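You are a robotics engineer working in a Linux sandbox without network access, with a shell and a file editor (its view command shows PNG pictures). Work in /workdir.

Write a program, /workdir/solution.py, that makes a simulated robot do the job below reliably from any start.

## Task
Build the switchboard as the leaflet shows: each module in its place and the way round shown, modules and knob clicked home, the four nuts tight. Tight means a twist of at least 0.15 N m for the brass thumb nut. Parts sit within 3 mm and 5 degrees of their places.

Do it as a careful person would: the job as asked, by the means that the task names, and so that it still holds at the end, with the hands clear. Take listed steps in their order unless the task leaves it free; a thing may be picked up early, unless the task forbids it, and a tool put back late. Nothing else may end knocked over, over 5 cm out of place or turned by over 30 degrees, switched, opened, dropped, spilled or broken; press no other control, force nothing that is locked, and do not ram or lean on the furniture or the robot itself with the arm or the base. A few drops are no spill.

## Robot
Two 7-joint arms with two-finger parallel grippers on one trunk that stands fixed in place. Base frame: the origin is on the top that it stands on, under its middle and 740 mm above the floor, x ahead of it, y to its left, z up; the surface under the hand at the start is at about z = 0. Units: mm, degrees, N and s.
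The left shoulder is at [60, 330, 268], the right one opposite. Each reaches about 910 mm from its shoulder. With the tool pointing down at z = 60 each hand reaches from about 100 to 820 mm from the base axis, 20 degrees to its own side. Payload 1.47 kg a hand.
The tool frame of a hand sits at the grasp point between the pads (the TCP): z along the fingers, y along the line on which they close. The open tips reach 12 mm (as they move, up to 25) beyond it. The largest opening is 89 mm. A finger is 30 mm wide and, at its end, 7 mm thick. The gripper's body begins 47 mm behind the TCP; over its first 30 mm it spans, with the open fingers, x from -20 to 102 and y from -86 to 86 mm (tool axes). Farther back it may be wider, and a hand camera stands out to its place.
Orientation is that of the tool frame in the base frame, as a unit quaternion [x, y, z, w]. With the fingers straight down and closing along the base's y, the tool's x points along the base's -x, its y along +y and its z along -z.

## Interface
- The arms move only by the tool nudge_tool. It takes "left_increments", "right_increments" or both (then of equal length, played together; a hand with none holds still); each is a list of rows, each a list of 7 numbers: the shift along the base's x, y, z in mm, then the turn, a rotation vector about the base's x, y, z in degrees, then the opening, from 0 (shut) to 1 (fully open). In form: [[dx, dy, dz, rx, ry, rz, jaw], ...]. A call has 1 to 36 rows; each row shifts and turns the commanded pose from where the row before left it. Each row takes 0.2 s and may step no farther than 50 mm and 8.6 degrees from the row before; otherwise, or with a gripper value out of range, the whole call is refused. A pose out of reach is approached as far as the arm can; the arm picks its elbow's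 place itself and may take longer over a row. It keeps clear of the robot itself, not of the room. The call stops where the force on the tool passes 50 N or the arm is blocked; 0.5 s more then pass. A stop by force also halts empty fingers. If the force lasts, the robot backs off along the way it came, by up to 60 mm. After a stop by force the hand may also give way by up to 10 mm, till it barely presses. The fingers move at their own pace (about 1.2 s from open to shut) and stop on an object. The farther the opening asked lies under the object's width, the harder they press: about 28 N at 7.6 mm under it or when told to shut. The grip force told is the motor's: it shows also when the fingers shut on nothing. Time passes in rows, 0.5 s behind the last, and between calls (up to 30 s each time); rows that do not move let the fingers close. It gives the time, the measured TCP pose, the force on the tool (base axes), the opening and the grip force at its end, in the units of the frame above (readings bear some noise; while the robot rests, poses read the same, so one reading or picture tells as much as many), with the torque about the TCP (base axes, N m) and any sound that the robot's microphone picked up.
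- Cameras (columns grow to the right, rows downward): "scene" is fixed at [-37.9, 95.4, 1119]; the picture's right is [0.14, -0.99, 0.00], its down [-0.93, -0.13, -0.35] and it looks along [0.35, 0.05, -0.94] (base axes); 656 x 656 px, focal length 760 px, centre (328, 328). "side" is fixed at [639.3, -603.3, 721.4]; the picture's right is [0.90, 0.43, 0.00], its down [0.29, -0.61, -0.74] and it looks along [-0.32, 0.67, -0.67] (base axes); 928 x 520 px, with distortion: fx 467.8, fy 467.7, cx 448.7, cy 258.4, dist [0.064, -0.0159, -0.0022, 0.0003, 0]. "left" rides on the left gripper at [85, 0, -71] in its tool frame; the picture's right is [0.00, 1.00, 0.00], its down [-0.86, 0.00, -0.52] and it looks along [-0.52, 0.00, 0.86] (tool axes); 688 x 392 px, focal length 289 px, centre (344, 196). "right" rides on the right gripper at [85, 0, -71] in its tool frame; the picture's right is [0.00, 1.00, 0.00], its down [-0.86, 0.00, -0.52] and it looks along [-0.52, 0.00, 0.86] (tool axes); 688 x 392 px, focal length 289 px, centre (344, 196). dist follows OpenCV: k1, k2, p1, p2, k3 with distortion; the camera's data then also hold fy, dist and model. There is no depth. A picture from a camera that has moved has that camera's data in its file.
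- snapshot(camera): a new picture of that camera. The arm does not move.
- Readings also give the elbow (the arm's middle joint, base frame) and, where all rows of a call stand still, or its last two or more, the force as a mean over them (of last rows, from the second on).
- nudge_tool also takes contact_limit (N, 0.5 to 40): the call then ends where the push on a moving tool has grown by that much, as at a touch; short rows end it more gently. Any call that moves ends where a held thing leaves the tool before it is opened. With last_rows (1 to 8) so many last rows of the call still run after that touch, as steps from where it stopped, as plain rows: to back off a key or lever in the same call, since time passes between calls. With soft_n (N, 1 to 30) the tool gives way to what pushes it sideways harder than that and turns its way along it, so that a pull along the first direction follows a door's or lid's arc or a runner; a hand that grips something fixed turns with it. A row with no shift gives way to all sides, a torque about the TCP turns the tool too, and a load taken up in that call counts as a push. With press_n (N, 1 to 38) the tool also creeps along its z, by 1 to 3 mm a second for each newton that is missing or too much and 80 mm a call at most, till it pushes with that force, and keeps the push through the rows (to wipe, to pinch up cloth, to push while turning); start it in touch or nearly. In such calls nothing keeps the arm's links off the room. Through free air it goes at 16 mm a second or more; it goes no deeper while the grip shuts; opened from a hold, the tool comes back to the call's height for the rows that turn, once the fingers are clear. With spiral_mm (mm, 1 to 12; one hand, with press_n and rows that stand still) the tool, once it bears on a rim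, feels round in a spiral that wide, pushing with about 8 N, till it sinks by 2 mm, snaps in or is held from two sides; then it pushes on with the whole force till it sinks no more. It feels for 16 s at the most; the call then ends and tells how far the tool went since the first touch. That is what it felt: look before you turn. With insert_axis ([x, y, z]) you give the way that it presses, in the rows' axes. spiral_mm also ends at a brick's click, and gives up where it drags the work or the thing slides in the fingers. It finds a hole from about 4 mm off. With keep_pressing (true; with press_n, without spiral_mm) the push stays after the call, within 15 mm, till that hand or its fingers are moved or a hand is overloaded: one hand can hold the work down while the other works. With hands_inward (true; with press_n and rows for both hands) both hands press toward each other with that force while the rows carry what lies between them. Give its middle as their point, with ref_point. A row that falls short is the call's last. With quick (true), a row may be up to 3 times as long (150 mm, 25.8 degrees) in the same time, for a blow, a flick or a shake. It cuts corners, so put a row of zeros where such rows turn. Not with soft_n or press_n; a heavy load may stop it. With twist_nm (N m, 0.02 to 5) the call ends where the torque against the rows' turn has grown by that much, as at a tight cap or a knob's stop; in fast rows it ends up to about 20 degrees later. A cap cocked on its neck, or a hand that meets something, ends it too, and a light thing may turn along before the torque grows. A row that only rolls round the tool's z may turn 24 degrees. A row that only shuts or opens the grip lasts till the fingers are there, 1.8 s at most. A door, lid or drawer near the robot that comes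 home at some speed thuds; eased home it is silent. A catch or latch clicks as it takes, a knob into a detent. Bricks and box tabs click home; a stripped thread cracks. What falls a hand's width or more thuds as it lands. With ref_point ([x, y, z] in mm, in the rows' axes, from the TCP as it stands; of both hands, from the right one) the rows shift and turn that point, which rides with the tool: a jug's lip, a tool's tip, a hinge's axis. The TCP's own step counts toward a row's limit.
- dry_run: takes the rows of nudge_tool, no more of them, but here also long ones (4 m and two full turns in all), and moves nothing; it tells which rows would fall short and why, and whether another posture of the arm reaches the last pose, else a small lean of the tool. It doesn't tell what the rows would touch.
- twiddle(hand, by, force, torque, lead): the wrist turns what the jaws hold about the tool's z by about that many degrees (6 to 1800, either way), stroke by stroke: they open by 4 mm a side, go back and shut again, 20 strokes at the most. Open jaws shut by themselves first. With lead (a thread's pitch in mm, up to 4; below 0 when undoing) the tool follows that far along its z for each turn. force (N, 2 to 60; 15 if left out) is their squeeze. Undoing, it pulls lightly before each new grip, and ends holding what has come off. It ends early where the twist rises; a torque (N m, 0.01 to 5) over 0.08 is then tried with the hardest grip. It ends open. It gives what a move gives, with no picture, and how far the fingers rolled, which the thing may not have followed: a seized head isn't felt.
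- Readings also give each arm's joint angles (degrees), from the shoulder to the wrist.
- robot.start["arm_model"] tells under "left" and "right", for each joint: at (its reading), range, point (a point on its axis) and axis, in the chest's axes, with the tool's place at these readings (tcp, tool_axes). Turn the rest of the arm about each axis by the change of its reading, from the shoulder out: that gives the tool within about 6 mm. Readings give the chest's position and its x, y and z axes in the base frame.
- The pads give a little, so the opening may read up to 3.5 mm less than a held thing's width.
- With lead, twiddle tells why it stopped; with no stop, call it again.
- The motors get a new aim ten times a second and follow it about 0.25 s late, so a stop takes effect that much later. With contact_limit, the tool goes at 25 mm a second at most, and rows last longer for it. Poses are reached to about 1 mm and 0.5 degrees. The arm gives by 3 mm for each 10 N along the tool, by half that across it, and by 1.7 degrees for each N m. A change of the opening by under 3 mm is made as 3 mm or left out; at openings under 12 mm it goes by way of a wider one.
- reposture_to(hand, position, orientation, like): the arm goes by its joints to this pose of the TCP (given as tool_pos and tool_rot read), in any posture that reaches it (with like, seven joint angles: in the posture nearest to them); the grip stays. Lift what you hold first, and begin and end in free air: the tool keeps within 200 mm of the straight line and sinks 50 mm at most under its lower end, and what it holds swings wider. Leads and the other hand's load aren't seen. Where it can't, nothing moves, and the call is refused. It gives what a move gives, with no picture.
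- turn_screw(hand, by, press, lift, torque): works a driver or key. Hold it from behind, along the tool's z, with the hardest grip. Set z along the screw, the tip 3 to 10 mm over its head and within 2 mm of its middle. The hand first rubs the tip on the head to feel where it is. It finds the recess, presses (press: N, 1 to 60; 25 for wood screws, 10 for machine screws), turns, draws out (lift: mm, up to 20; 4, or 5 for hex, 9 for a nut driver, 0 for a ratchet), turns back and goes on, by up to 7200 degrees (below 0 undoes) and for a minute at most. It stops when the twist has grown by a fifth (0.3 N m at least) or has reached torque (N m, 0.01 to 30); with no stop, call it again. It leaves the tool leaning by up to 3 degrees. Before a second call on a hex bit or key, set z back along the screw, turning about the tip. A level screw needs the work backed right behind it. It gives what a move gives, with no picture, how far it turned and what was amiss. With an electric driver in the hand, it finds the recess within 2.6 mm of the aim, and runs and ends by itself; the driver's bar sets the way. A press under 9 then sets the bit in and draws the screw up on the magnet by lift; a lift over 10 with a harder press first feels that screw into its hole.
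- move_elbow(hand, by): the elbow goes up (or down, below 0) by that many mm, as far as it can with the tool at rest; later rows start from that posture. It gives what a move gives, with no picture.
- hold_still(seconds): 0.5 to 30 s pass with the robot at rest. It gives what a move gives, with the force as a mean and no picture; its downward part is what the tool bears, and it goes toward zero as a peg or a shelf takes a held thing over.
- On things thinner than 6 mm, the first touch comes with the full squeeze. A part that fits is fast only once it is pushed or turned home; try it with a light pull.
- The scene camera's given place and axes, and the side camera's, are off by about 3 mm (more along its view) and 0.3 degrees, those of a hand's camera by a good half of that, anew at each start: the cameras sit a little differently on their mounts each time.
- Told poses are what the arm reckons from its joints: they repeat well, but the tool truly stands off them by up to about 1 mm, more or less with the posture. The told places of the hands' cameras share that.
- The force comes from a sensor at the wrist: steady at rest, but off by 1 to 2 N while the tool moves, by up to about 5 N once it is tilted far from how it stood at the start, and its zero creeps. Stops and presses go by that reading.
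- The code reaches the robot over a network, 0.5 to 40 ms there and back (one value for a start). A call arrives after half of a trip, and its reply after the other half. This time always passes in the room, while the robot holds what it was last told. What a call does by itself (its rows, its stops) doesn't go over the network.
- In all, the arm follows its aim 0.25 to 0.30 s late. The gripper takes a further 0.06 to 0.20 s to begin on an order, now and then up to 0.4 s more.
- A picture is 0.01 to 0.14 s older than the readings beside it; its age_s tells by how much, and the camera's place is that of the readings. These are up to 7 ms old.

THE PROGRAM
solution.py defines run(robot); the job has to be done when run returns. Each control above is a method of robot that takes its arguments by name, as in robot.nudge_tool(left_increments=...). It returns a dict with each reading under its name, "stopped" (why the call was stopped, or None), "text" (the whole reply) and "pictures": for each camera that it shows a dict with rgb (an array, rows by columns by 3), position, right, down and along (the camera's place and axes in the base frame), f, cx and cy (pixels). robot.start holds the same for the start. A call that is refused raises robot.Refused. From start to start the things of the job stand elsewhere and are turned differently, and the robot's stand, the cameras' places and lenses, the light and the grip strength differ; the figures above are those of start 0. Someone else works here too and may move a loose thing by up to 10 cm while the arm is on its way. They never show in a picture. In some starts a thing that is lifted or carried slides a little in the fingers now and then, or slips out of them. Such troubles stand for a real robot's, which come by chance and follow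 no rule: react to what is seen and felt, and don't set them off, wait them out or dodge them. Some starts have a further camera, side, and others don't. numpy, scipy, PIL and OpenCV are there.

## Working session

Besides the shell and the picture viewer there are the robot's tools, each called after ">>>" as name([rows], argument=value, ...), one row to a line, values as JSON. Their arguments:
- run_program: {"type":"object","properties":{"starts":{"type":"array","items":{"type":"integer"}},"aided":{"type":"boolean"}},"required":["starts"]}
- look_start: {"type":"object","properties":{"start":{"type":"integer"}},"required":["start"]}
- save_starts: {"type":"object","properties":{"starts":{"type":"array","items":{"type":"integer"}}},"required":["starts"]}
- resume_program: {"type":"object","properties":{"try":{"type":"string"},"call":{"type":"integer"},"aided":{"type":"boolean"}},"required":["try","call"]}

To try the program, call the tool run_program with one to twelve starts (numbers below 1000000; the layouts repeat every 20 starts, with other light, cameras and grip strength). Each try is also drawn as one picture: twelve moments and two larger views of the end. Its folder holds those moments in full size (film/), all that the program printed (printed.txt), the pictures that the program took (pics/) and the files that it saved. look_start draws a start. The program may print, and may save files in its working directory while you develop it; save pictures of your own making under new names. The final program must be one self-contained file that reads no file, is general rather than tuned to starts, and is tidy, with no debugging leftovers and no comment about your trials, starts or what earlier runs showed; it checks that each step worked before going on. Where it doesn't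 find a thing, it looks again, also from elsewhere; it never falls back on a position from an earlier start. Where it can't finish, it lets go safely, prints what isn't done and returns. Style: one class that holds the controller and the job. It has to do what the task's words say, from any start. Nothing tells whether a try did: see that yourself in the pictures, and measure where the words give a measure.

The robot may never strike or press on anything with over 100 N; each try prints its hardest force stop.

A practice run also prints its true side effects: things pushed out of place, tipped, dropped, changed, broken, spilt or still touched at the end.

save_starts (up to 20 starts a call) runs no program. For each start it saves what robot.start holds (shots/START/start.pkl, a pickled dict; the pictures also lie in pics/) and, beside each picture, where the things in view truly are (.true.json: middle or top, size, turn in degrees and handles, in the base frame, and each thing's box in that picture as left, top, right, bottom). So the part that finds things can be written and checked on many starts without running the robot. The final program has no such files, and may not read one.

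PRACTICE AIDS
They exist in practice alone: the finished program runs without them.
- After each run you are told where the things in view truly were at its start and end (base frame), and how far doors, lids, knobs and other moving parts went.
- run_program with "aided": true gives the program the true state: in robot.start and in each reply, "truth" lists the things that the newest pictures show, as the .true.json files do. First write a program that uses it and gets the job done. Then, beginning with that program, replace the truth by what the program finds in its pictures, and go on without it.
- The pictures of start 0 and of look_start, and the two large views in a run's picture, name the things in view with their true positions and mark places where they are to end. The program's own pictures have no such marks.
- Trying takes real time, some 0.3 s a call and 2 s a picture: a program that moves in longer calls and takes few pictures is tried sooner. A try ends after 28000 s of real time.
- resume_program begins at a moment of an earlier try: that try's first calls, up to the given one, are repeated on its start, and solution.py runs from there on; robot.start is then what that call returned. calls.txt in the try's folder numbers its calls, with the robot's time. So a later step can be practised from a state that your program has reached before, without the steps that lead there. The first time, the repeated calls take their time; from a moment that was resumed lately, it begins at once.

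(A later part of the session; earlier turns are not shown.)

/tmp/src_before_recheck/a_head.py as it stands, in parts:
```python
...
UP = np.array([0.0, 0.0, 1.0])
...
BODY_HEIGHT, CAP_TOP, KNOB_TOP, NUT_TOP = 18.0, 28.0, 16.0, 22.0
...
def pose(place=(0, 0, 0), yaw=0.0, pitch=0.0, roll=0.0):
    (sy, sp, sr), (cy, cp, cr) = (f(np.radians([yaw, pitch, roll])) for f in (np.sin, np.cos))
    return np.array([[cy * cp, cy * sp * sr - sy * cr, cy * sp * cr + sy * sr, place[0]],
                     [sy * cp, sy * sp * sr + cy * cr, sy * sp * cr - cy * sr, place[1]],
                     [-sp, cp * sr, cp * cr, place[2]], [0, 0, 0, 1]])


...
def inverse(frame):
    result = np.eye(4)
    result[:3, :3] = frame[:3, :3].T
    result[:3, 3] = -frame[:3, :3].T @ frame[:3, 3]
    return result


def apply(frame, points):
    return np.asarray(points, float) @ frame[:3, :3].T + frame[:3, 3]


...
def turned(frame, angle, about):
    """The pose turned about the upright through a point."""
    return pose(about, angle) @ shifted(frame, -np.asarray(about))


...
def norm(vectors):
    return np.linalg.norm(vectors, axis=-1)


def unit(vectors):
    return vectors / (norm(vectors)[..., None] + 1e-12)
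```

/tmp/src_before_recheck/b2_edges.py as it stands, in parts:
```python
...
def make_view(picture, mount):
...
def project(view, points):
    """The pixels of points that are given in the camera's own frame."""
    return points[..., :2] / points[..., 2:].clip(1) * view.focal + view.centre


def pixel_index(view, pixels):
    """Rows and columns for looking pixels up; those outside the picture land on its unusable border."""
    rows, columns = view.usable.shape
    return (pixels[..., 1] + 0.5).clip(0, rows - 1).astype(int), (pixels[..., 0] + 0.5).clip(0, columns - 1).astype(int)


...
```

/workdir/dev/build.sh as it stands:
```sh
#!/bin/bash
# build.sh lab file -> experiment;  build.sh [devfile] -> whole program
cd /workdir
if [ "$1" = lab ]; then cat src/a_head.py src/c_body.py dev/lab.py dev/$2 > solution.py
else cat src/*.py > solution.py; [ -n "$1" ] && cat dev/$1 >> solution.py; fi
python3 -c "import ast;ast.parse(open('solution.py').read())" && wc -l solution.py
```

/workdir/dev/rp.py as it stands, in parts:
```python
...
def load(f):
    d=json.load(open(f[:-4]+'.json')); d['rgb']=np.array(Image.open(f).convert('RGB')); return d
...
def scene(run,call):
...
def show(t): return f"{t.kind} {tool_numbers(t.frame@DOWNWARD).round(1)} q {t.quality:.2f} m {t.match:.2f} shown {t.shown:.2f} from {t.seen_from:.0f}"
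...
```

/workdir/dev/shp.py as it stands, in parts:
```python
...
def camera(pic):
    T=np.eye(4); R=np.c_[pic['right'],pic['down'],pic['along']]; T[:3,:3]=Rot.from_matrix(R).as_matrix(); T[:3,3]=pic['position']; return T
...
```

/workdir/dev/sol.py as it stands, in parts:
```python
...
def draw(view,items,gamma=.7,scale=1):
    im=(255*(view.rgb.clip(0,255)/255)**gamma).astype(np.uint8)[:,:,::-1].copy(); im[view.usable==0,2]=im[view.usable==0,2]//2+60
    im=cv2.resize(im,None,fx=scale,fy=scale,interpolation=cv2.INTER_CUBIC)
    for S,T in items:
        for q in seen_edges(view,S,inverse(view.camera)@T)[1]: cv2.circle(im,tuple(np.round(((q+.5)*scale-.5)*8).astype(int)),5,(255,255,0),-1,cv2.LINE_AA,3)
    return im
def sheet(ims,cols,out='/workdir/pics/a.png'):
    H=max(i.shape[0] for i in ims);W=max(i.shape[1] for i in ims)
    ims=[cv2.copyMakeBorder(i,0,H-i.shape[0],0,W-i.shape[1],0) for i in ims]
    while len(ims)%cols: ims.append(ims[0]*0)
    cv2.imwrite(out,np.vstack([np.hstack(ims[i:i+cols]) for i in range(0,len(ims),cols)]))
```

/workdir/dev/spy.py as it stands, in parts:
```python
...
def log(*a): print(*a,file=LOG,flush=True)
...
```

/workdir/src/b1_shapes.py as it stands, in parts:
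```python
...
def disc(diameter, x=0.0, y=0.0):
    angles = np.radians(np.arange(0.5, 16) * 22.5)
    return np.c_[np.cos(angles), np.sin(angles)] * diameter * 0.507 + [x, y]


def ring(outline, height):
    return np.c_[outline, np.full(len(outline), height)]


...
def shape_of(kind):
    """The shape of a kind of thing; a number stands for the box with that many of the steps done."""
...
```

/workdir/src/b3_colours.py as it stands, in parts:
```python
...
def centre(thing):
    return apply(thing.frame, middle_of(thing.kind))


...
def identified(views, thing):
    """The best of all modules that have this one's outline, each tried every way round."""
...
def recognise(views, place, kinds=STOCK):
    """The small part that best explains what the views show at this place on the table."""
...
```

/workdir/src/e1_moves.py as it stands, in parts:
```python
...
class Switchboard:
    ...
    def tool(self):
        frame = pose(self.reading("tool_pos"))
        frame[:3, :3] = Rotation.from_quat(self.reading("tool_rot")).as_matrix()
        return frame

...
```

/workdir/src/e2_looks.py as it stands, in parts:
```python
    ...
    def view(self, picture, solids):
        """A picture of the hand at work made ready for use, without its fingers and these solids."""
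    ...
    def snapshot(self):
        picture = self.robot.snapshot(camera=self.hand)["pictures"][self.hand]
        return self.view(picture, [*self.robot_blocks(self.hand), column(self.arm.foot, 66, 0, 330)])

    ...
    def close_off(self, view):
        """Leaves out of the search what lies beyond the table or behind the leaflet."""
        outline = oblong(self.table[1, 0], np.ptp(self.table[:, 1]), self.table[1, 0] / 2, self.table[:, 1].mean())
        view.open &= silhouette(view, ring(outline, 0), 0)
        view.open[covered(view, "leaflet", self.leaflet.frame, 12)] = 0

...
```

```bash
cd /workdir; sed -n 261,490p src/e3_job.py; cat dev/e18.py dev/spy.py
```

```text
        height = HOVER + 10 * (self.held.kind in PLATES) - place[2, 3] if on_board else HOVER
        for _ in range(4):
            self.travel(shifted(goal(), UP * height))
            if not on_board:
                self.look()
            elif not self.confirms(self.board):
                raise RuntimeError("the board wasn't seen where it stood")
            if norm(difference(self.arm.aim, shifted(goal(), UP * height))) < 8:
                self.nudge(shifted(goal(), UP * height))
                self.tare = np.array(self.reading("contact_force"))
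                return goal()
        raise RuntimeError(f"the {self.held.kind} didn't come to rest over its place")

    def set_down(self, frame):
        held, tool = self.held, self.carry_over(frame, False)
        if clearance(apply(frame, shape_of(held.kind).corners), [bounding_block(t.kind, t.frame) for t in self.loose]) < 2:
            raise RuntimeError(f"the place for the {held.kind} is taken")
        self.release_at(tool, frame)

    def release_at(self, tool, frame):
        held = self.held
        self.nudge(shifted(off_the_table(tool, held.grasp.width), UP * 30), contact_limit=8)
        self.nudge(off_the_table(shifted(tool, UP * -2), held.grasp.width), stride=4, contact_limit=3)
        self.let_go(held.grasp.opening)
        self.loose.append(Record(kind=held.kind, frame=frame, quality=0.5, seen_from=HOVER))
        self.rise(HOVER)

    def get_clear(self):
        """Lifts the hand over everything; what it still holds goes back where it came from, or else straight down."""
        if self.tool()[2, 3] < 105:
            self.nudge(shifted(self.tool(), UP * (135 - self.tool()[2, 3])))
        if self.held:
            with suppress(RuntimeError, self.robot.Refused):
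                self.travel(shifted(self.held.origin @ inverse(self.held.grip), UP * HOVER))
        if self.held:
            frame = self.tool() @ self.held.grip
            drop = UP * (self.held.origin[2, 3] - frame[2, 3])
            self.release_at(shifted(self.tool(), drop), shifted(frame, drop))

    # ------------------------------------------------------------ fitting the parts

    def height_over(self, goal):
        return self.tool()[2, 3] - goal[2, 3]

    def bear_down(self, goal, above, most):
        """Pushes down in small steps, until low enough, a snap or this force.

        The hand gives way sideways, and draws in toward its arm's foot as the arm bends outward under the load.
        """
        inward = unit((self.arm.foot - goal[:3, 3])[:2])
        for _ in range(45):
            push = self.force()
            if self.snapped or push[2] > most or self.height_over(goal) < above:
                break
            down = 2 if 8 < push[2] < 30 else 1.2
            aside = (0.11 * push[:2]).clip(-1.2, 1.2) + 0.2 * down * inward * (push[2] > 5)
            self.nudge(shifted(self.arm.aim, [*aside, -down]))

    def insert(self, place):
        """Lowers the held part into its place on the board, feeling for the way in if need be, and lets it go.

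        A narrow module is tight in its slot, so once it is in the mouth it is pushed on in one stroke.
        """
        kind, goal = self.held.kind, self.carry_over(place, True)
        above, engaged, most, opening = INSERTION[kind]
        self.lost_at = goal[:3, 3]
        touched = self.nudge(shifted(goal, UP * above), stride=4, contact_limit=6 if kind in PLATES else 3.5)
        if touched and kind in NARROW and self.height_over(goal) < engaged + 1:
            self.nudge(shifted(goal, 1.4 * unit(self.arm.foot - goal[:3, 3]) - UP * 9), stride=5, contact_limit=24)
            self.nudge(self.tool())
        self.follow_board()
        if touched:
            self.bear_down(goal, above + 0.7, most)
        if self.height_over(goal) > engaged:
            self.nudge(self.tool())
            self.rows(np.zeros(6), 5, press_n=max(most, 9), spiral_mm=3, insert_axis=[0, 0, -1])
            self.arm.aim = self.tool()
            self.follow_board()
        if self.height_over(goal) > engaged:
            raise RuntimeError(f"the {kind} didn't go into its place")
        self.let_go(opening)

    def reach_for(self, kind, place):
        """Brings a hand over a part that sits in its place, and round it if it is a nut."""
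        frame = self.board.frame @ place
        steps = [Record(stage="fit", hand=hand, grasp=grasp, frame=frame)
                 for hand, grasp in product(HANDS, grasps_of(kind)) if grasp.fits]
        step = min(steps, key=lambda step: self.grasp_effort(step, kind, self.obstacles(step.hand, [self.board])))
        self.use(step.hand)
        self.set_fingers(step.grasp.opening)
        self.travel(shifted(frame @ step.grasp.tool, UP * 50))
        if kind == "nut":
            self.nudge(shifted(frame @ step.grasp.tool, UP * 4), stride=4, contact_limit=4)

    def touch(self, point, opening):
        """Lifts the fingers off a part and feels down onto a point of it; returns the tool's pose if it is home."""
        self.rise(24)
        self.set_fingers(opening)
        home = tool_pose(point + UP * tip_reach(opening), tool_numbers(self.arm.aim)[3])
        self.nudge(shifted(home, UP * 19))
        self.tare = np.array(self.reading("contact_force"))
        if not self.nudge(shifted(home, UP * -5), stride=4, contact_limit=3) or self.height_over(home) > 16:
            raise RuntimeError("the part isn't felt in its place")
        return home

    def press_on(self, kind, seat, along):
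        """Presses a module or the knob with the fingertips, astride what stands out of its face; says if it is low enough."""
        top = {"knob": KNOB_TOP, "rocker": 30.5}.get(kind, CAP_TOP)
        beside = [x - seat[0, 3] for other, x, y, _ in set(STEPS) - set(self.to_do) if other in NARROW and y == seat[1, 3]]
        aside = -4 * sum(np.sign(gap) for gap in beside if abs(gap) < 25)
        home = self.touch(apply(self.board.frame @ seat, (aside, along, top)), {"fan": 20, "lamp": 22, "breaker": 33}.get(kind, 0))
        unloaded = self.arm.aim
        self.bear_down(home, -3, 41)
        height = self.height_over(home)
        self.nudge(unloaded)
        return height < 2

    def click_home(self, kind, seat):
        return any(self.press_on(kind, seat, along) and self.snapped for along in (0, 3, -3))

    def lay_flat(self, kind, seat):
        """Feels whether a plate has slid all the way down its studs, and helps it if it hasn't."""
        for _ in range(3):
            home = self.touch(apply(self.board.frame, (0, 0, GRID_TOP if kind == "grid" else COVER_TOP)), 0)
            if self.height_over(home) < 1.8:
                return True
            self.rows(np.zeros(6), 5, press_n=12, spiral_mm=2)
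            self.arm.aim = self.tool()
        return False

    def screw_down(self, kind, seat):
        """Turns the nut between the fingers until it is tight, and feels whether it is down on the cover."""
        start = self.arm.aim
        stroke = max(30, self.free_roll(self.hand, start, self.obstacles(self.hand, [self.board])))
        for _ in range(3300 // stroke):
            tight = "rose to the torque" in self.command("twiddle", hand=self.hand, by=stroke, lead=0.8, torque=0.2)
            self.arm.aim, self.arm.opening = self.tool(), 31
            if tight:
                self.set_fingers(36)
                return self.height_over(self.touch(apply(self.board.frame @ seat, UP * NUT_TOP), 0)) < 2
            back = wrap(tool_numbers(start)[3] - tool_numbers(self.arm.aim)[3])
            self.rows([0, 0, 0, *(self.arm.aim[:3, 2] * -back)], int(abs(back) / 22) + 1)
            self.arm.aim = self.tool()
        return False

    # ------------------------------------------------------------ the job

    def do_step(self, kind, seat):
        """Makes one move toward fitting a part of this kind, and says whether it is fitted."""
        if self.board.seen_from == np.inf:
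            return self.find_board()
        if (place := self.dropped_in(kind, seat)) is not None:
            self.reach_for(kind, place)
        elif course := self.board_course():
            return self.slide_board(course)
        elif not (move := self.next_move(kind, seat)):
            return self.lift_out(self.parts(kind)[0])
        elif move.stage == "put" and kind in PLATES:
            return self.slide(move, [move.frame])
        else:
            place = pose(seat[:3, 3], round(heading((inverse(self.board.frame) @ move.frame)[:, 0]) / 30) * 30)
            self.pick(move)
            if move.stage == "put":
                return self.set_down(move.frame)
            self.insert(place)
        if not (self.lay_flat if kind in PLATES else self.screw_down if kind == "nut" else self.click_home)(kind, seat):
            self.doubts += 1
            if self.doubts < 3:
                raise RuntimeError(f"the {kind} didn't go home")
            self.faults.append(f"a {kind} isn't home")
        if kind == "grid":
            self.board.frame = self.board.frame @ shifted(place, -place[:3, 3])
        self.board.kind, self.snapped, self.doubts = max(self.board.kind, STEPS.index(self.to_do.pop(0)) + 1), False, 0
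        return True

    def check_modules(self):
        """Puts modules that a jolt has thrown out back on the list; if there are any, presses the others home again."""
        views = list(self.look_round(self.board.frame[:3, 3], 260))
        fitted = [step for step in STEPS[1:] if step not in self.to_do]
        gone = [(kind, *place) for kind, *place in fitted if not shows_module(views, kind, self.board.frame @ pose(place))]
        self.to_do, self.jolted = sorted(self.to_do + gone, key=STEPS.index), False
        for kind, *place in (step for step in fitted if gone and step not in gone):
            self.reach_for(kind, pose(place))
            if not any(self.press_on(kind, pose(place), along) for along in (0, 3, -3)):
                self.faults.append(f"a {kind} was jolted and isn't home")
            self.snapped = False
            self.get_clear()
        return True

    def persist(self, action, *arguments):
        """Repeats an action, each time with the hand free and clear, until it says that it is done."""
        self.failures = []
        for _ in range(24):
            try:
                self.get_clear()
                if action(*arguments):
                    return True
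            except (RuntimeError, self.robot.Refused) as setback:
                self.setbacks += 1
                print(f"Trying again: {setback}.")
        return False

    def fit_parts(self):
        while self.to_do:
            kind, *place = self.to_do[0]
            if not self.persist(self.do_step, kind, pose(place)):
                self.faults.append(f"the {kind} and the parts after it aren't fitted")
                return
            if self.jolted and 1 < self.board.kind <= len(SLOTS) + 1:
                self.persist(self.check_modules)

    def build(self):
        if self.persist(self.survey, cycle((300, 350, 270))):
            self.fit_parts()
        else:
            self.faults.append("the box and the plates weren't found, so nothing is fitted")
        for finish in (self.get_clear, self.park):
            with suppress(RuntimeError, self.robot.Refused):
                finish()
        print("Not done: " + "; ".join(self.faults) + "." if self.faults else "The switchboard is built.")


def run(robot):
    Switchboard(robot).build()

class Dropper(Spy):
    def carry_over(s,place,on_board):
        goal=super().carry_over(place,on_board); n=s.board.kind
        if on_board and n in s.plan_drops:
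            s.plan_drops.remove(n); kind=s.held.kind; r=s.rng.choice([8,20,40,65]); a=s.rng.uniform(0,6.3)
            s.nudge(shifted(s.arm.aim,[r*np.cos(a),r*np.sin(a),0])); s.held=None; s.set_fingers(s.arm.opening+8); s.rows(np.zeros(6),4)
            s.lost_at=s.tool()[:3,3]; log('LET FALL',kind,r,'after',s.robot.n); s.began=s.robot.n
            raise RuntimeError(f'let {kind} fall')
        return goal
    def look_round(s,p,h):
        for v in super().look_round(p,h):
            tr=s.robot.truth; tr=tr['things'] if isinstance(tr,dict) else tr
            s.truths[s.robot.n]=tr
            yield v
    def do_step(s,kind,seat):
        if s.robot.n>1350 or s.board.kind>=15 or time.process_time()>800: raise KeyboardInterrupt
        return super().do_step(kind,seat)
    def insert(s,place):
        n=s.robot.n; super().insert(place); log('INSERTED',s.board.kind,'snapped',s.snapped,'calls',s.robot.n-n)
def run(robot):
    s=Dropper(Wrap(robot)); s.rng=np.random.default_rng(int(abs(robot.start['pictures']['scene']['position'][0])*1000)); s.truths={}
    s.plan_drops=[int(s.rng.integers(1,5)),int(s.rng.integers(5,7)),int(s.rng.integers(7,10)),int(s.rng.integers(10,13)),13]
    try: s.build()
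    except KeyboardInterrupt: pass
    except Exception: print(traceback.format_exc()[-700:]); log(traceback.format_exc())
    pickle.dump(LOOKS,open('looks.pkl','wb')); pickle.dump(s.truths,open('truths.pkl','wb')); log('END',s.faults,s.board.kind,'cpu',time.process_time())


# ======== development only
import pickle, time, traceback, os, json
RESUME = None
STOP_AFTER = None
NAMES={'wooden':0,'module':'grid','cover':'cover','rocker':'rocker','five-pin':'socket','trip':'breaker','fan':'fan','pilot':'lamp','charging':'charger','regulator':'knob'}
LOOKS={}
LOG=open('log.txt','w')
def F(a,n=1): return ' '.join(f'{v:.{n}f}' for v in np.ravel(a))
def log(*a): print(*a,file=LOG,flush=True)
class Wrap:
    def __init__(s,r): s.r=r; s.n=0; s.start=r.start; s.Refused=r.Refused; s.truth=r.start.get('truth'); s.clock=0
    def __getattr__(s,name):
        def call(**k):
            try: out=getattr(s.r,name)(**k)
            except s.r.Refused as e:
                s.n+=1; log(f'  #{s.n} {name} REFUSED {e}'); raise
            s.n+=1; s.clock=out.get('clock',s.clock)
            if out.get('truth'): s.truth=out['truth']
            if name=='snapshot': log(f'  #{s.n} snapshot'); return out
            h=k.get('hand') or ('left' if 'left_increments' in k else 'right')
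            T=pose(out[h+'_tool_pos']); T[:3,:3]=Rotation.from_quat(out[h+'_tool_rot']).as_matrix()
            opts={a:b for a,b in k.items() if a not in('hand','position','like','orientation') and 'incr' not in a}
            log(f"  #{s.n} {s.clock:.0f}s {name[:5]} {h[0]} {F(tool_numbers(T))} F {F(out[h+'_contact_force'])} T {F(out[h+'_ft_torque'],2)} w {out[h+'_width']} g {out[h+'_gripper_force']}",
                opts or '', out['stopped'] or '', out.get('heard') or '', out.get('fingers rolled') or '')
            return out
        return call
class Spy(Switchboard):
    def err(s,kind,frame):
        tr=s.robot.truth
        if not tr: return ''
        tr=tr['things'] if isinstance(tr,dict) else tr
        k=0 if isinstance(kind,int) else kind
        P=shape_of(k).corners; c=apply(frame,(P.min(0)+P.max(0))/2)
        ts=[t for t in tr if NAMES.get(t['name'].split()[0])==k]
        if not ts: return 'no truth'
        t=min(ts,key=lambda t:norm(np.array(t['centre'])-c))
        return f"err {F(c-t['centre'])} yaw {wrap(heading(frame[:,0])-t['yaw']):.1f} tilt {t['tilt']}"
    def tell(s,t): log(f"    {t.kind} at {F(tool_numbers(t.frame@DOWNWARD))} q {t.quality:.2f} m {getattr(t,'match',0):.2f} from {t.seen_from:.0f} {s.err(t.kind,t.frame)}")
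    def survey(s,h):
        if RESUME:
            st=pickle.load(open(RESUME,'rb')); vars(s).update({**dict(level_board=None,doubts=0,jolted=True,to_do=list(STEPS[st['board'].kind:])),**st}); s.arm=s.arms[s.hand]; s.arm.aim=s.tool(); return True
        super().survey(h)
        for t in [s.leaflet,s.board]+s.loose: s.tell(t)
        for h,a in s.arms.items(): log('mount',h,F(difference(np.eye(4),a.mount),2))
        log('table',F(s.table)); return True
    def state(s): return {k:v for k,v in vars(s).items() if k not in('robot','readings','arm')}
    def look(s,wanted=None,measure=True):
        before={id(t):t.frame for t in s.loose+[s.board]}; old=list(s.loose)
        LOOKS[s.robot.n+1]=pickle.dumps({**s.state(),'readings':{k:v for k,v in s.readings.items() if k.startswith(HANDS)}})
        try: r=super().look(wanted,measure)
        finally:
            for t in [s.board]+s.loose:
                if before.get(id(t)) is not t.frame: s.tell(t)
            for t in old:
                if all(t is not o for o in s.loose): log('    gone',t.kind,F(t.frame[:3,3]))
            if not measure: log('    close: m',round(s.board.match,2),'seen' if s.board.seen_from<np.inf else 'UNSEEN')
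            elif s.held: log('    grip',F(difference(inverse(s.held.grasp.tool),s.held.grip)),'part z',F(s.held.grip[:3,3]),s.err(s.held.kind,s.tool()@s.held.grip))
        return r
    def do_step(s,kind,seat):
        if STOP_AFTER is not None and s.board.kind>=STOP_AFTER: raise KeyboardInterrupt
        pickle.dump(s.state(),open(f'state_{s.robot.n}.pkl','wb'))
        log(f'STEP {s.board.kind} {kind} after call {s.robot.n} cpu {time.process_time():.0f}')
        try: return super().do_step(kind,seat)
        except Exception as e: log('SETBACK',repr(e)); raise
    def dropped_in(s,k,seat):
        r=super().dropped_in(k,seat)
        if r is not None: log('  DROPPED IN')
        return r
    def inspect(s,k,place):
        log('  inspect',k,F(place,0)); f=s.fallen; super().inspect(k,place)
        if s.fallen is not f: log('  FALLEN'); s.tell(s.fallen)
    def check_modules(s):
        log('  CHECK MODULES'); r=super().check_modules(); log('  to do',[STEPS.index(t) for t in s.to_do]); return r
    def slide_board(s,c):
        log('  slide',F(difference(s.board.frame,c[-1]))); return super().slide_board(c)
    def get_clear(s):
        try: return super().get_clear()
        except Exception as e: log('SETBACK clear',repr(e)); raise
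    def pick(s,m):
        log(f"  move {m.hand} cost {m.whole_cost:.2f} {m.stage} from {F(tool_numbers(m.part.frame@m.grasp.tool),0)} to {F(tool_numbers(m.frame@m.grasp.tool),0)}"); super().pick(m)
def run(robot):
    if RESUME:
        s=Spy.__new__(Spy); s.robot=Wrap(robot); s.readings=robot.start; s.survey(None); s.held=None
    else: s=Spy(Wrap(robot))
    try: s.build()
    except KeyboardInterrupt: pass
    except Exception: print(traceback.format_exc()[-700:]); log(traceback.format_exc())
    pickle.dump(LOOKS,open('looks.pkl','wb'))
    log('END',s.faults,'cpu',time.process_time())
```

```bash
cd /workdir/dev; cat t35.py rp.py ed.py; grep -n -A3 -E "^  #(129|131|133|135|137) snap" ../runs/028_start29/log.txt | cut -c1-200; grep -c "lies otherwise" ../runs/0{24,25,26,27,28,29,30}_start*/log.txt | grep -v ":0"
```

```text
"""scores of all identities at each look that ended in 'lies otherwise'"""
import sys; A=sys.argv[1:]; sys.argv=['x']
from rp import *
for run in A:
    L=open(f'/workdir/runs/{run}/log.txt').read().split('\n'); n=0
    for i,l in enumerate(L):
        if 'lies otherwise' in l and n<3:
            n+=1; kind=l.split('the ')[1].split()[0]; call=int([m for m in L[:i] if m.endswith(' snapshot')][-1].split()[0][1:])
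            s,pic=scene(run,call); T=s.tool(); th=min(s.loose,key=lambda t:norm(centre(t)[:2]-apply(T,(0,0,20))[:2]+[0,0]) if t.kind==kind else 1e9)
            v=s.snapshot(); s.close_off(v); old=th.frame
            same=best_of(judged([v],kind,shifted(old,o),3,6) for o in lattice(4,4)); f=s.refound([v],th)
            face=unit(v.camera[:3,3]-centre(th))@old[:3,2]
            print(run[:3],run[9:],call,kind,f'up {old[2,2]:.1f} face {face:.2f} same q {same.quality:.2f} m {same.match:.2f} -> {f.kind} q {f.quality:.2f} m {f.match:.2f} ratio {f.score/max(same.score,1):.2f}',difference(old,nearest_like(kind,f.frame,old)).round())
"""replay of a look: s,pic=scene(run,call)"""
from sol import *
import json,re,__main__
from PIL import Image
def load(f):
    d=json.load(open(f[:-4]+'.json')); d['rgb']=np.array(Image.open(f).convert('RGB')); return d
class R:
    class Refused(Exception): pass
def scene(run,call):
    d=f'/workdir/runs/{run}'; L=open(d+'/log.txt').read().split('\n')
    snaps=[int(l.split()[0][1:]) for l in L if l.endswith(' snapshot')]
    f=sorted(glob.glob(d+'/pics/*.png'),key=lambda f:int(os.path.basename(f).split('_')[0]))[-len(snaps):][snaps.index(call)]
    pic=load(f); hand=f.split('_')[-1][:-4]
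    s=Switchboard.__new__(Switchboard); s.robot=R(); s.robot.snapshot=lambda camera:{'pictures':{camera:pic}}
    if os.path.exists(d+'/looks.pkl'):
        vars(s).update(pickle.loads(pickle.load(open(d+'/looks.pkl','rb'))[call])); s.arm=s.arms[s.hand]; return s,pic
    n=max(k for k in (int(g.split('_')[-1][:-4]) for g in glob.glob(d+'/state_*.pkl')) if k<call)
    vars(s).update(pickle.load(open(f'{d}/state_{n}.pkl','rb'))); s.hand=hand; s.arm=s.arms[hand]
    i=L.index(f'  #{call} snapshot'); prev=[l for l in L[:i] if ' F ' in l][-1]; w=float(prev.split(' w ')[1].split()[0])
    cam=pose(pic['position']); cam[:3,:3]=Rotation.from_matrix(np.c_[pic['right'],pic['down'],pic['along']]).as_matrix()
    c=pose(CAMERA_PLACE); a=np.radians(CAMERA_LEAN); c[:3,:3]=np.array([[0,1,0],[-np.cos(a),0,-np.sin(a)],[-np.sin(a),0,np.cos(a)]]).T
    v=[float(x) for x in prev.split(' F ')[0].split()[-6:]]; T=tool_pose(v[:3],*v[3:])
    s.readings={hand+'_tool_pos':T[:3,3],hand+'_tool_rot':Rotation.from_matrix(T[:3,:3]).as_quat(),hand+'_width':w}; s.arm.aim=T
    g=[l for l in L[i:i+12] if l.startswith('    grip')]
    if float(prev.split(' g ')[1].split()[0])>10 and w>5 and g:
        j=max(k for k in range(i) if L[k].startswith('  move')); mv=L[j]
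        tool0=[float(x) for x in mv.split('from')[1].split('to')[0].split()]; T0=tool_pose(tool0[:3],*tool0[3:])
        part=min(s.loose,key=lambda t:norm(centre(t)[:2]-apply(T0,(0,0,20))[:2]))
        gr=min(grasps_of(part.kind),key=lambda q:norm(difference(part.frame@q.tool,T0)))
        s.loose=[t for t in s.loose if t is not part]; s.held=Record(kind=part.kind,grasp=gr,grip=inverse(gr.tool),origin=part.frame)
    return s,pic
def show(t): return f"{t.kind} {tool_numbers(t.frame@DOWNWARD).round(1)} q {t.quality:.2f} m {t.match:.2f} shown {t.shown:.2f} from {t.seen_from:.0f}"
if __name__=='__main__':
    ims=[]
    for a in sys.argv[1:]:
        run,call=a.split(':'); s,pic=scene(run,int(call)); v=s.snapshot(); items=[]
        if s.held:
            try: s.check_grip(v)
            except RuntimeError as e: print(e)
            items.append((shape_of(s.held.kind),s.tool()@s.held.grip))
        s.close_off(v); b=s.board; now=appraised([v],b.kind,b.frame,b.quality); print(a,s.held and s.held.kind,show(now)); now=identified([v],b); print('   ->',show(now))
        ims.append(draw(v,items+[(shape_of(b.kind),now.frame)],scale=1.25))
    sheet(ims,2)
def sub(p,a,b,c=None):
    p='/workdir/src/'+p+'.py' if '/' not in p else p
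    s=open(p).read()
    if c is None:
        assert s.count(a)==1,(p,a,s.count(a)); s=s.replace(a,b)
    else:
        i=s.index(a); j=s.index(b,i) if b else len(s); s=s[:i]+c+s[j:]
    open(p,'w').write(s)
195:  #131 snapshot
196-    rocker at 481.5 286.5 9.0 172.2 -83.7 0.0 q 0.56 m 0.52 from 204 err 1.2 -3.7 -0.3 yaw 0.2 tilt 83
197-    rocker at 527.2 181.5 9.0 -51.0 -83.7 0.0 q 0.70 m 0.73 from 284 err 1.3 -5.1 -0.3 yaw -0.0 tilt 83
198-    nut at 400.1 172.4 0.0 -4.0 -0.0 0.0 q 0.79 m 0.55 from 331 no truth
--
205:  #133 snapshot
206-    rocker at 480.2 291.6 9.0 -7.8 83.7 -0.0 q 0.59 m 0.84 from 190 err -0.1 1.5 -0.3 yaw -179.8 tilt 83
207-    knob at 447.1 381.0 12.9 29.5 -90.0 0.0 q 0.58 m 0.84 from 177 err -0.9 3.0 -0.1 yaw 89.5 tilt 90
208-SETBACK RuntimeError('the knob lies otherwise than it seemed')
--
212:  #135 snapshot
213-    rocker at 481.2 286.2 9.0 172.3 -83.7 0.0 q 0.55 m 0.52 from 206 err 0.9 -4.0 -0.3 yaw 0.3 tilt 83
214-    knob at 435.3 368.8 12.9 -149.8 -90.0 0.0 q 0.74 m 0.92 from 177 err 1.3 -1.1 -0.1 yaw -89.8 tilt 90
215-SETBACK RuntimeError('the knob lies otherwise than it seemed')
--
219:  #137 snapshot
220-    rocker at 480.5 291.6 9.0 -7.5 83.7 -0.0 q 0.58 m 0.84 from 191 err 0.2 1.5 -0.3 yaw -179.5 tilt 83
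221-    knob at 447.2 381.1 12.9 29.5 -90.0 0.0 q 0.57 m 0.86 from 178 err -0.8 3.1 -0.1 yaw 89.5 tilt 90
222-SETBACK RuntimeError('the knob lies otherwise than it seemed')
../runs/024_start0/log.txt:1
../runs/025_start12/log.txt:2
../runs/025_start18/log.txt:7
../runs/025_start8/log.txt:1
../runs/026_start19/log.txt:7
../runs/027_start29/log.txt:5
../runs/028_start29/log.txt:6
../runs/029_start10/log.txt:7
../runs/029_start17/log.txt:1
../runs/029_start23/log.txt:1
../runs/030_start0/log.txt:23
../runs/030_start1/log.txt:5
../runs/030_start11/log.txt:2
../runs/030_start16/log.txt:1
../runs/030_start4/log.txt:4
../runs/030_start8/log.txt:2
../runs/030_start9/log.txt:5
```

```bash
cd /workdir/dev; ./build.sh >/dev/null; cat sol.py | head -40; cat > t36.py <<'EOF'
import sys; A=sys.argv[1:]; sys.argv=['x']
from rp import *
run=A[0]; kind=A[1]; ims=[]
for call in map(int,A[2:]):
    s,pic=scene(run,call); T=s.tool(); th=min(s.loose,key=lambda t:norm(centre(t)[:2]-apply(T,(0,0,20))[:2]) if t.kind==kind else 1e9)
    v=s.snapshot(); s.close_off(v); old=th.frame
    a=identified([v],th); b=identified([v],Record(kind=kind,frame=turned(old,180,centre(th)))); c=recognise([v],centre(th),[kind])
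    for t in (a,b,c): print(call,show(t),round(t.score),round(t.pixels))
    p=project(v,apply(inverse(v.camera),centre(th)[None]))[0].astype(int)
    crop=lambda im,k: im[max(0,int((p[1]-45)*k)):int((p[1]+45)*k),max(0,int((p[0]-45)*k)):int((p[0]+45)*k)]
    raw=cv2.resize(pic['rgb'],None,fx=4,fy=4,interpolation=cv2.INTER_CUBIC)
    raw=(255*(raw/255.)**0.55).astype(np.uint8)
    ims+=[crop(raw,4)]+[crop(np.array(draw(v,[(shape_of(kind),t.frame)],scale=4)),4) for t in (a,b)]
sheet(ims,3)
EOF
python t36.py 028_start29 knob 133 135
```

```text
import glob,pickle,time,sys,os
exec(''.join(open(f).read() for f in sorted(glob.glob('/workdir/src/*.py'))))
np.set_printoptions(suppress=True,linewidth=200,precision=2)
NAMES={'wooden':'box','module':'grid','cover':'cover','rocker':'rocker','five-pin':'socket','trip':'breaker','fan':'fan','pilot':'lamp','charging':'charger','regulator':'knob'}
def true_frame(t):
    k=NAMES[t['name'].split()[0]]; x,y,z=t['centre']
    if t['tilt']>45:
        zc=17.5 if k=='breaker' else 16
        return k,pose((x,y,8.72+zc*.122),t['yaw'],-83)@pose((0,0,-zc))
    return k,pose((x,y,14 if k in('grid','cover') else 0),t['yaw'])
def blind(view,tool,w):
    for b in finger_blocks(w): view.usable[silhouette(view,apply(tool,corners(b)),4)]=0
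def draw(view,items,gamma=.7,scale=1):
    im=(255*(view.rgb.clip(0,255)/255)**gamma).astype(np.uint8)[:,:,::-1].copy(); im[view.usable==0,2]=im[view.usable==0,2]//2+60
    im=cv2.resize(im,None,fx=scale,fy=scale,interpolation=cv2.INTER_CUBIC)
    for S,T in items:
        for q in seen_edges(view,S,inverse(view.camera)@T)[1]: cv2.circle(im,tuple(np.round(((q+.5)*scale-.5)*8).astype(int)),5,(255,255,0),-1,cv2.LINE_AA,3)
    return im
def sheet(ims,cols,out='/workdir/pics/a.png'):
    H=max(i.shape[0] for i in ims);W=max(i.shape[1] for i in ims)
    ims=[cv2.copyMakeBorder(i,0,H-i.shape[0],0,W-i.shape[1],0) for i in ims]
    while len(ims)%cols: ims.append(ims[0]*0)
    cv2.imwrite(out,np.vstack([np.hstack(ims[i:i+cols]) for i in range(0,len(ims),cols)]))
133 knob [ 434.8  374.    12.9 -150.3  -90.     0. ] q 0.47 m 0.84 shown 1.00 from 167 364 1987
133 knob [447.1 381.   12.9  29.5 -90.    0. ] q 0.58 m 0.84 shown 1.00 from 177 550 1966
133 knob [447.1 381.   12.9  29.5 -90.    0. ] q 0.58 m 0.84 shown 1.00 from 177 551 1965
135 knob [447.4 375.9  12.9  30.4 -90.    0. ] q 0.61 m 0.91 shown 1.00 from 166 679 2015
135 knob [ 435.3  368.8   12.9 -149.8  -90.     0. ] q 0.74 m 0.92 shown 1.00 from 177 1016 1997
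135 knob [ 435.3  368.8   12.9 -149.8  -90.     0. ] q 0.74 m 0.92 shown 1.00 from 177 1014 1998
```

```bash
cd /workdir/dev; sed -i 's/raw=cv2.resize(pic\[.rgb.\],/raw=cv2.resize(pic["rgb"][:,:,::-1],/' t36.py; python t36.py 028_start29 knob 133 135 >/dev/null
```

```text
(no output)
```

View /workdir/pics/a.png

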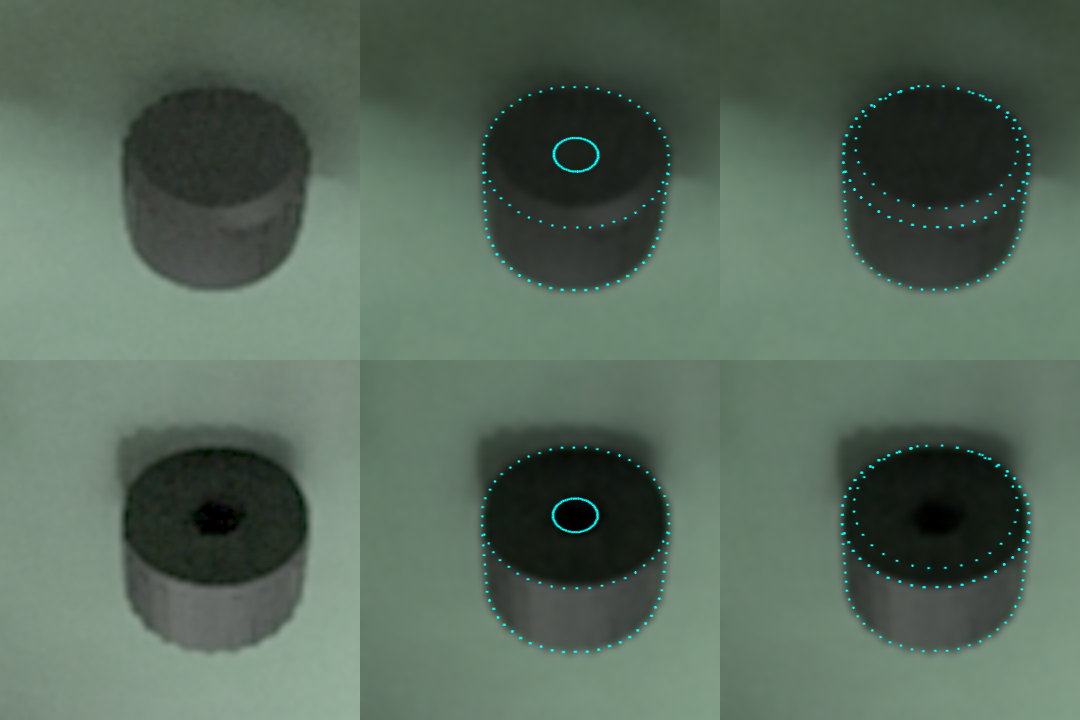

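```bash
cd /workdir/dev; cat > t37.py <<'EOF'
import sys; sys.argv=['x']
from rp import *
out=[]
for d in sorted(glob.glob('/workdir/runs/02[4-9]_start*')+glob.glob('/workdir/runs/030_start*')):
    if not os.path.exists(d+'/looks.pkl'): continue
    run=os.path.basename(d); L=open(d+'/log.txt').read().split('\n'); looks=pickle.load(open(d+'/looks.pkl','rb')); call=None; n=0
    snaps=[int(l.split()[0][1:]) for l in L if l.endswith(' snapshot')]
    fs=sorted(glob.glob(d+'/pics/*.png'),key=lambda f:int(os.path.basename(f).split('_')[0]))[-len(snaps):]
    for l in L:
        if l.endswith(' snapshot'): call=int(l.split()[0][1:])
        if l.startswith('    knob at') and call in looks:
            v=[float(x) for x in l.split()[2:8]]; fr=pose(v[:3],*v[3:])
            if fr[2,2]>0.9:
                n+=1
                if n>2: continue
            f=fs[snaps.index(call)]; st=pickle.loads(looks[call]); view=make_view(load(f),st['arms'][st['hand']].mount)
            eye=apply(inverse(fr),view.camera[:3,3]); face=unit(eye-UP*8)[2]
            spot,around=(np.median(view.rgb[pixel_index(view,project(view,apply(inverse(view.camera)@fr,ring(disc(dd),KNOB_TOP*(face>0)))))].mean(1)) for dd in (2,14))
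            out.append((fr[2,2]>0.9,run,call,face,norm(eye),spot,around,l.split('tilt')[-1]))
up=np.array([(o[5]+4)/(o[6]+4) for o in out if o[0]]); print(len(up),np.sort(up)[:12],np.median(up))
for o in out:
    if not o[0] or (o[5]+4)/(o[6]+4)<0.85: print(o[0],o[1],o[2],f'face {o[3]:.2f} from {o[4]:.0f} spot {o[5]:.0f} around {o[6]:.0f} ratio {(o[5]+4)/(o[6]+4):.2f} tilt',o[7][:6])
EOF
OMP_NUM_THREADS=1 python t37.py 2>&1 | tail -60
```

```text
68 [0.17 0.79 0.91 0.92 0.93 0.93 0.94 0.96 0.96 0.97 0.97 0.98] 0.99963737
False 025_start12 670 face -0.91 from 183 spot 22 around 24 ratio 0.95 tilt  0
False 027_start24 126 face -0.74 from 164 spot 0 around 4 ratio 0.51 tilt  87
False 027_start24 145 face -0.96 from 212 spot 32 around 63 ratio 0.53 tilt  178
False 027_start24 147 face -0.96 from 212 spot 29 around 77 ratio 0.41 tilt  178
False 027_start24 149 face -0.90 from 185 spot 0 around 17 ratio 0.20 tilt  178
True 027_start24 151 face 0.90 from 199 spot 1 around 23 ratio 0.17 tilt  178
False 027_start29 132 face -0.76 from 162 spot 0 around 6 ratio 0.44 tilt  87
False 027_start29 139 face -0.76 from 163 spot 1 around 6 ratio 0.47 tilt  90
False 027_start29 146 face -0.74 from 168 spot 0 around 7 ratio 0.39 tilt  90
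False 027_start29 148 face -0.75 from 161 spot 0 around 5 ratio 0.50 tilt  90
False 027_start29 155 face -0.75 from 166 spot 0 around 8 ratio 0.36 tilt  90
False 027_start29 173 face -0.97 from 211 spot 42 around 76 ratio 0.58 tilt  180
False 027_start29 175 face -0.96 from 213 spot 29 around 68 ratio 0.46 tilt  180
False 027_start29 177 face -0.89 from 187 spot 1 around 24 ratio 0.18 tilt  180
False 027_start29 179 face -0.89 from 186 spot 0 around 31 ratio 0.12 tilt  180
False 027_start29 181 face -0.90 from 185 spot 1 around 37 ratio 0.11 tilt  180
False 027_start4 113 face -0.75 from 166 spot 1 around 10 ratio 0.34 tilt  90
False 027_start4 131 face -0.96 from 212 spot 32 around 69 ratio 0.49 tilt  180
False 027_start4 133 face -0.96 from 213 spot 27 around 74 ratio 0.40 tilt  180
False 027_start4 135 face -0.90 from 185 spot 2 around 21 ratio 0.22 tilt  180
False 027_start4 137 face -0.90 from 185 spot 0 around 30 ratio 0.13 tilt  180
False 027_start4 139 face -0.90 from 185 spot 1 around 20 ratio 0.19 tilt  180
False 028_start24 90 face -0.75 from 165 spot 0 around 7 ratio 0.41 tilt  87
False 028_start24 108 face -0.99 from 201 spot 48 around 68 ratio 0.72 tilt  180
False 028_start24 125 face 0.73 from 178 spot 12 around 12 ratio 0.99 tilt  90
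False 028_start29 131 face 0.74 from 176 spot 2 around 7 ratio 0.55 tilt  90
False 028_start29 133 face 0.75 from 177 spot 11 around 11 ratio 1.02 tilt  90
False 028_start29 135 face 0.75 from 177 spot 2 around 7 ratio 0.53 tilt  90
False 028_start29 137 face 0.76 from 178 spot 8 around 8 ratio 1.00 tilt  90
False 028_start29 139 face 0.75 from 177 spot 2 around 8 ratio 0.48 tilt  90
False 028_start29 141 face 0.75 from 179 spot 12 around 12 ratio 0.99 tilt  90
False 028_start29 150 face 0.74 from 175 spot 9 around 9 ratio 0.98 tilt  90
False 028_start4 91 face -0.75 from 166 spot 1 around 6 ratio 0.47 tilt  87
False 028_start4 110 face -0.99 from 202 spot 57 around 76 ratio 0.76 tilt  177
False 028_start4 126 face 0.73 from 180 spot 8 around 8 ratio 1.01 tilt  90
False 030_start1 638 face -0.87 from 410 spot 56 around 29 ratio 1.80 tilt  0
False 030_start1 985 face -0.04 from 276 spot 76 around 67 ratio 1.12 tilt  87
False 030_start1 988 face -0.45 from 187 spot 8 around 16 ratio 0.59 tilt  87
False 030_start1 1002 face 0.74 from 180 spot 14 around 14 ratio 1.01 tilt  87
False 030_start2 210 face -0.82 from 322 spot 69 around 70 ratio 1.00 tilt  0
False 030_start2 432 face -0.82 from 323 spot 74 around 75 ratio 0.99 tilt  0
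False 030_start2 877 face -0.82 from 323 spot 73 around 72 ratio 1.01 tilt  0
False 030_start4 457 face -0.64 from 413 spot 65 around 65 ratio 1.00 tilt  0
False 030_start4 800 face -0.64 from 414 spot 69 around 69 ratio 1.00 tilt  0
True 030_start5 40 face 0.89 from 203 spot 32 around 41 ratio 0.79 tilt  0
False 030_start9 147 face 0.90 from 436 spot 28 around 15 ratio 1.67 tilt  0
```

```bash
cd /workdir/dev; python - <<'EOF'
s=open('t37.py').read()
s=s.replace("spot,around=(np.median(view.rgb[pixel_index(view,project(view,apply(inverse(view.camera)@fr,ring(disc(dd),KNOB_TOP*(face>0)))))].mean(1)) for dd in (2,14))",
"spot,around=(np.percentile(view.rgb[pixel_index(view,project(view,apply(inverse(view.camera)@fr,ring(disc(dd),KNOB_TOP*(face>0)))))].mean(1),20) for dd in (3,14))")
s=s.replace("for o in out:\n","print(np.sort([round((o[5]+4)/(o[6]+4),2) for o in out if not o[0]]))\nfor o in []:\n")
open('t37.py','w').write(s)
EOF
OMP_NUM_THREADS=1 python t37.py 2>&1 | tail
```

```text
68 [0.17 0.93 0.95 0.97 0.97 0.97 0.98 0.99 0.99 0.99 0.99 0.99] 1.0104189
[0.1  0.12 0.12 0.14 0.16 0.17 0.18 0.18 0.2  0.2  0.2  0.22 0.23 0.31 0.37 0.38 0.39 0.4  0.41 0.41 0.43 0.45 0.47 0.48 0.51 0.51 0.52 0.62 0.99 1.   1.   1.   1.   1.01 1.02 1.02 1.02 1.03 1.04
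 1.04 1.13 1.18 1.27 2.27]
```

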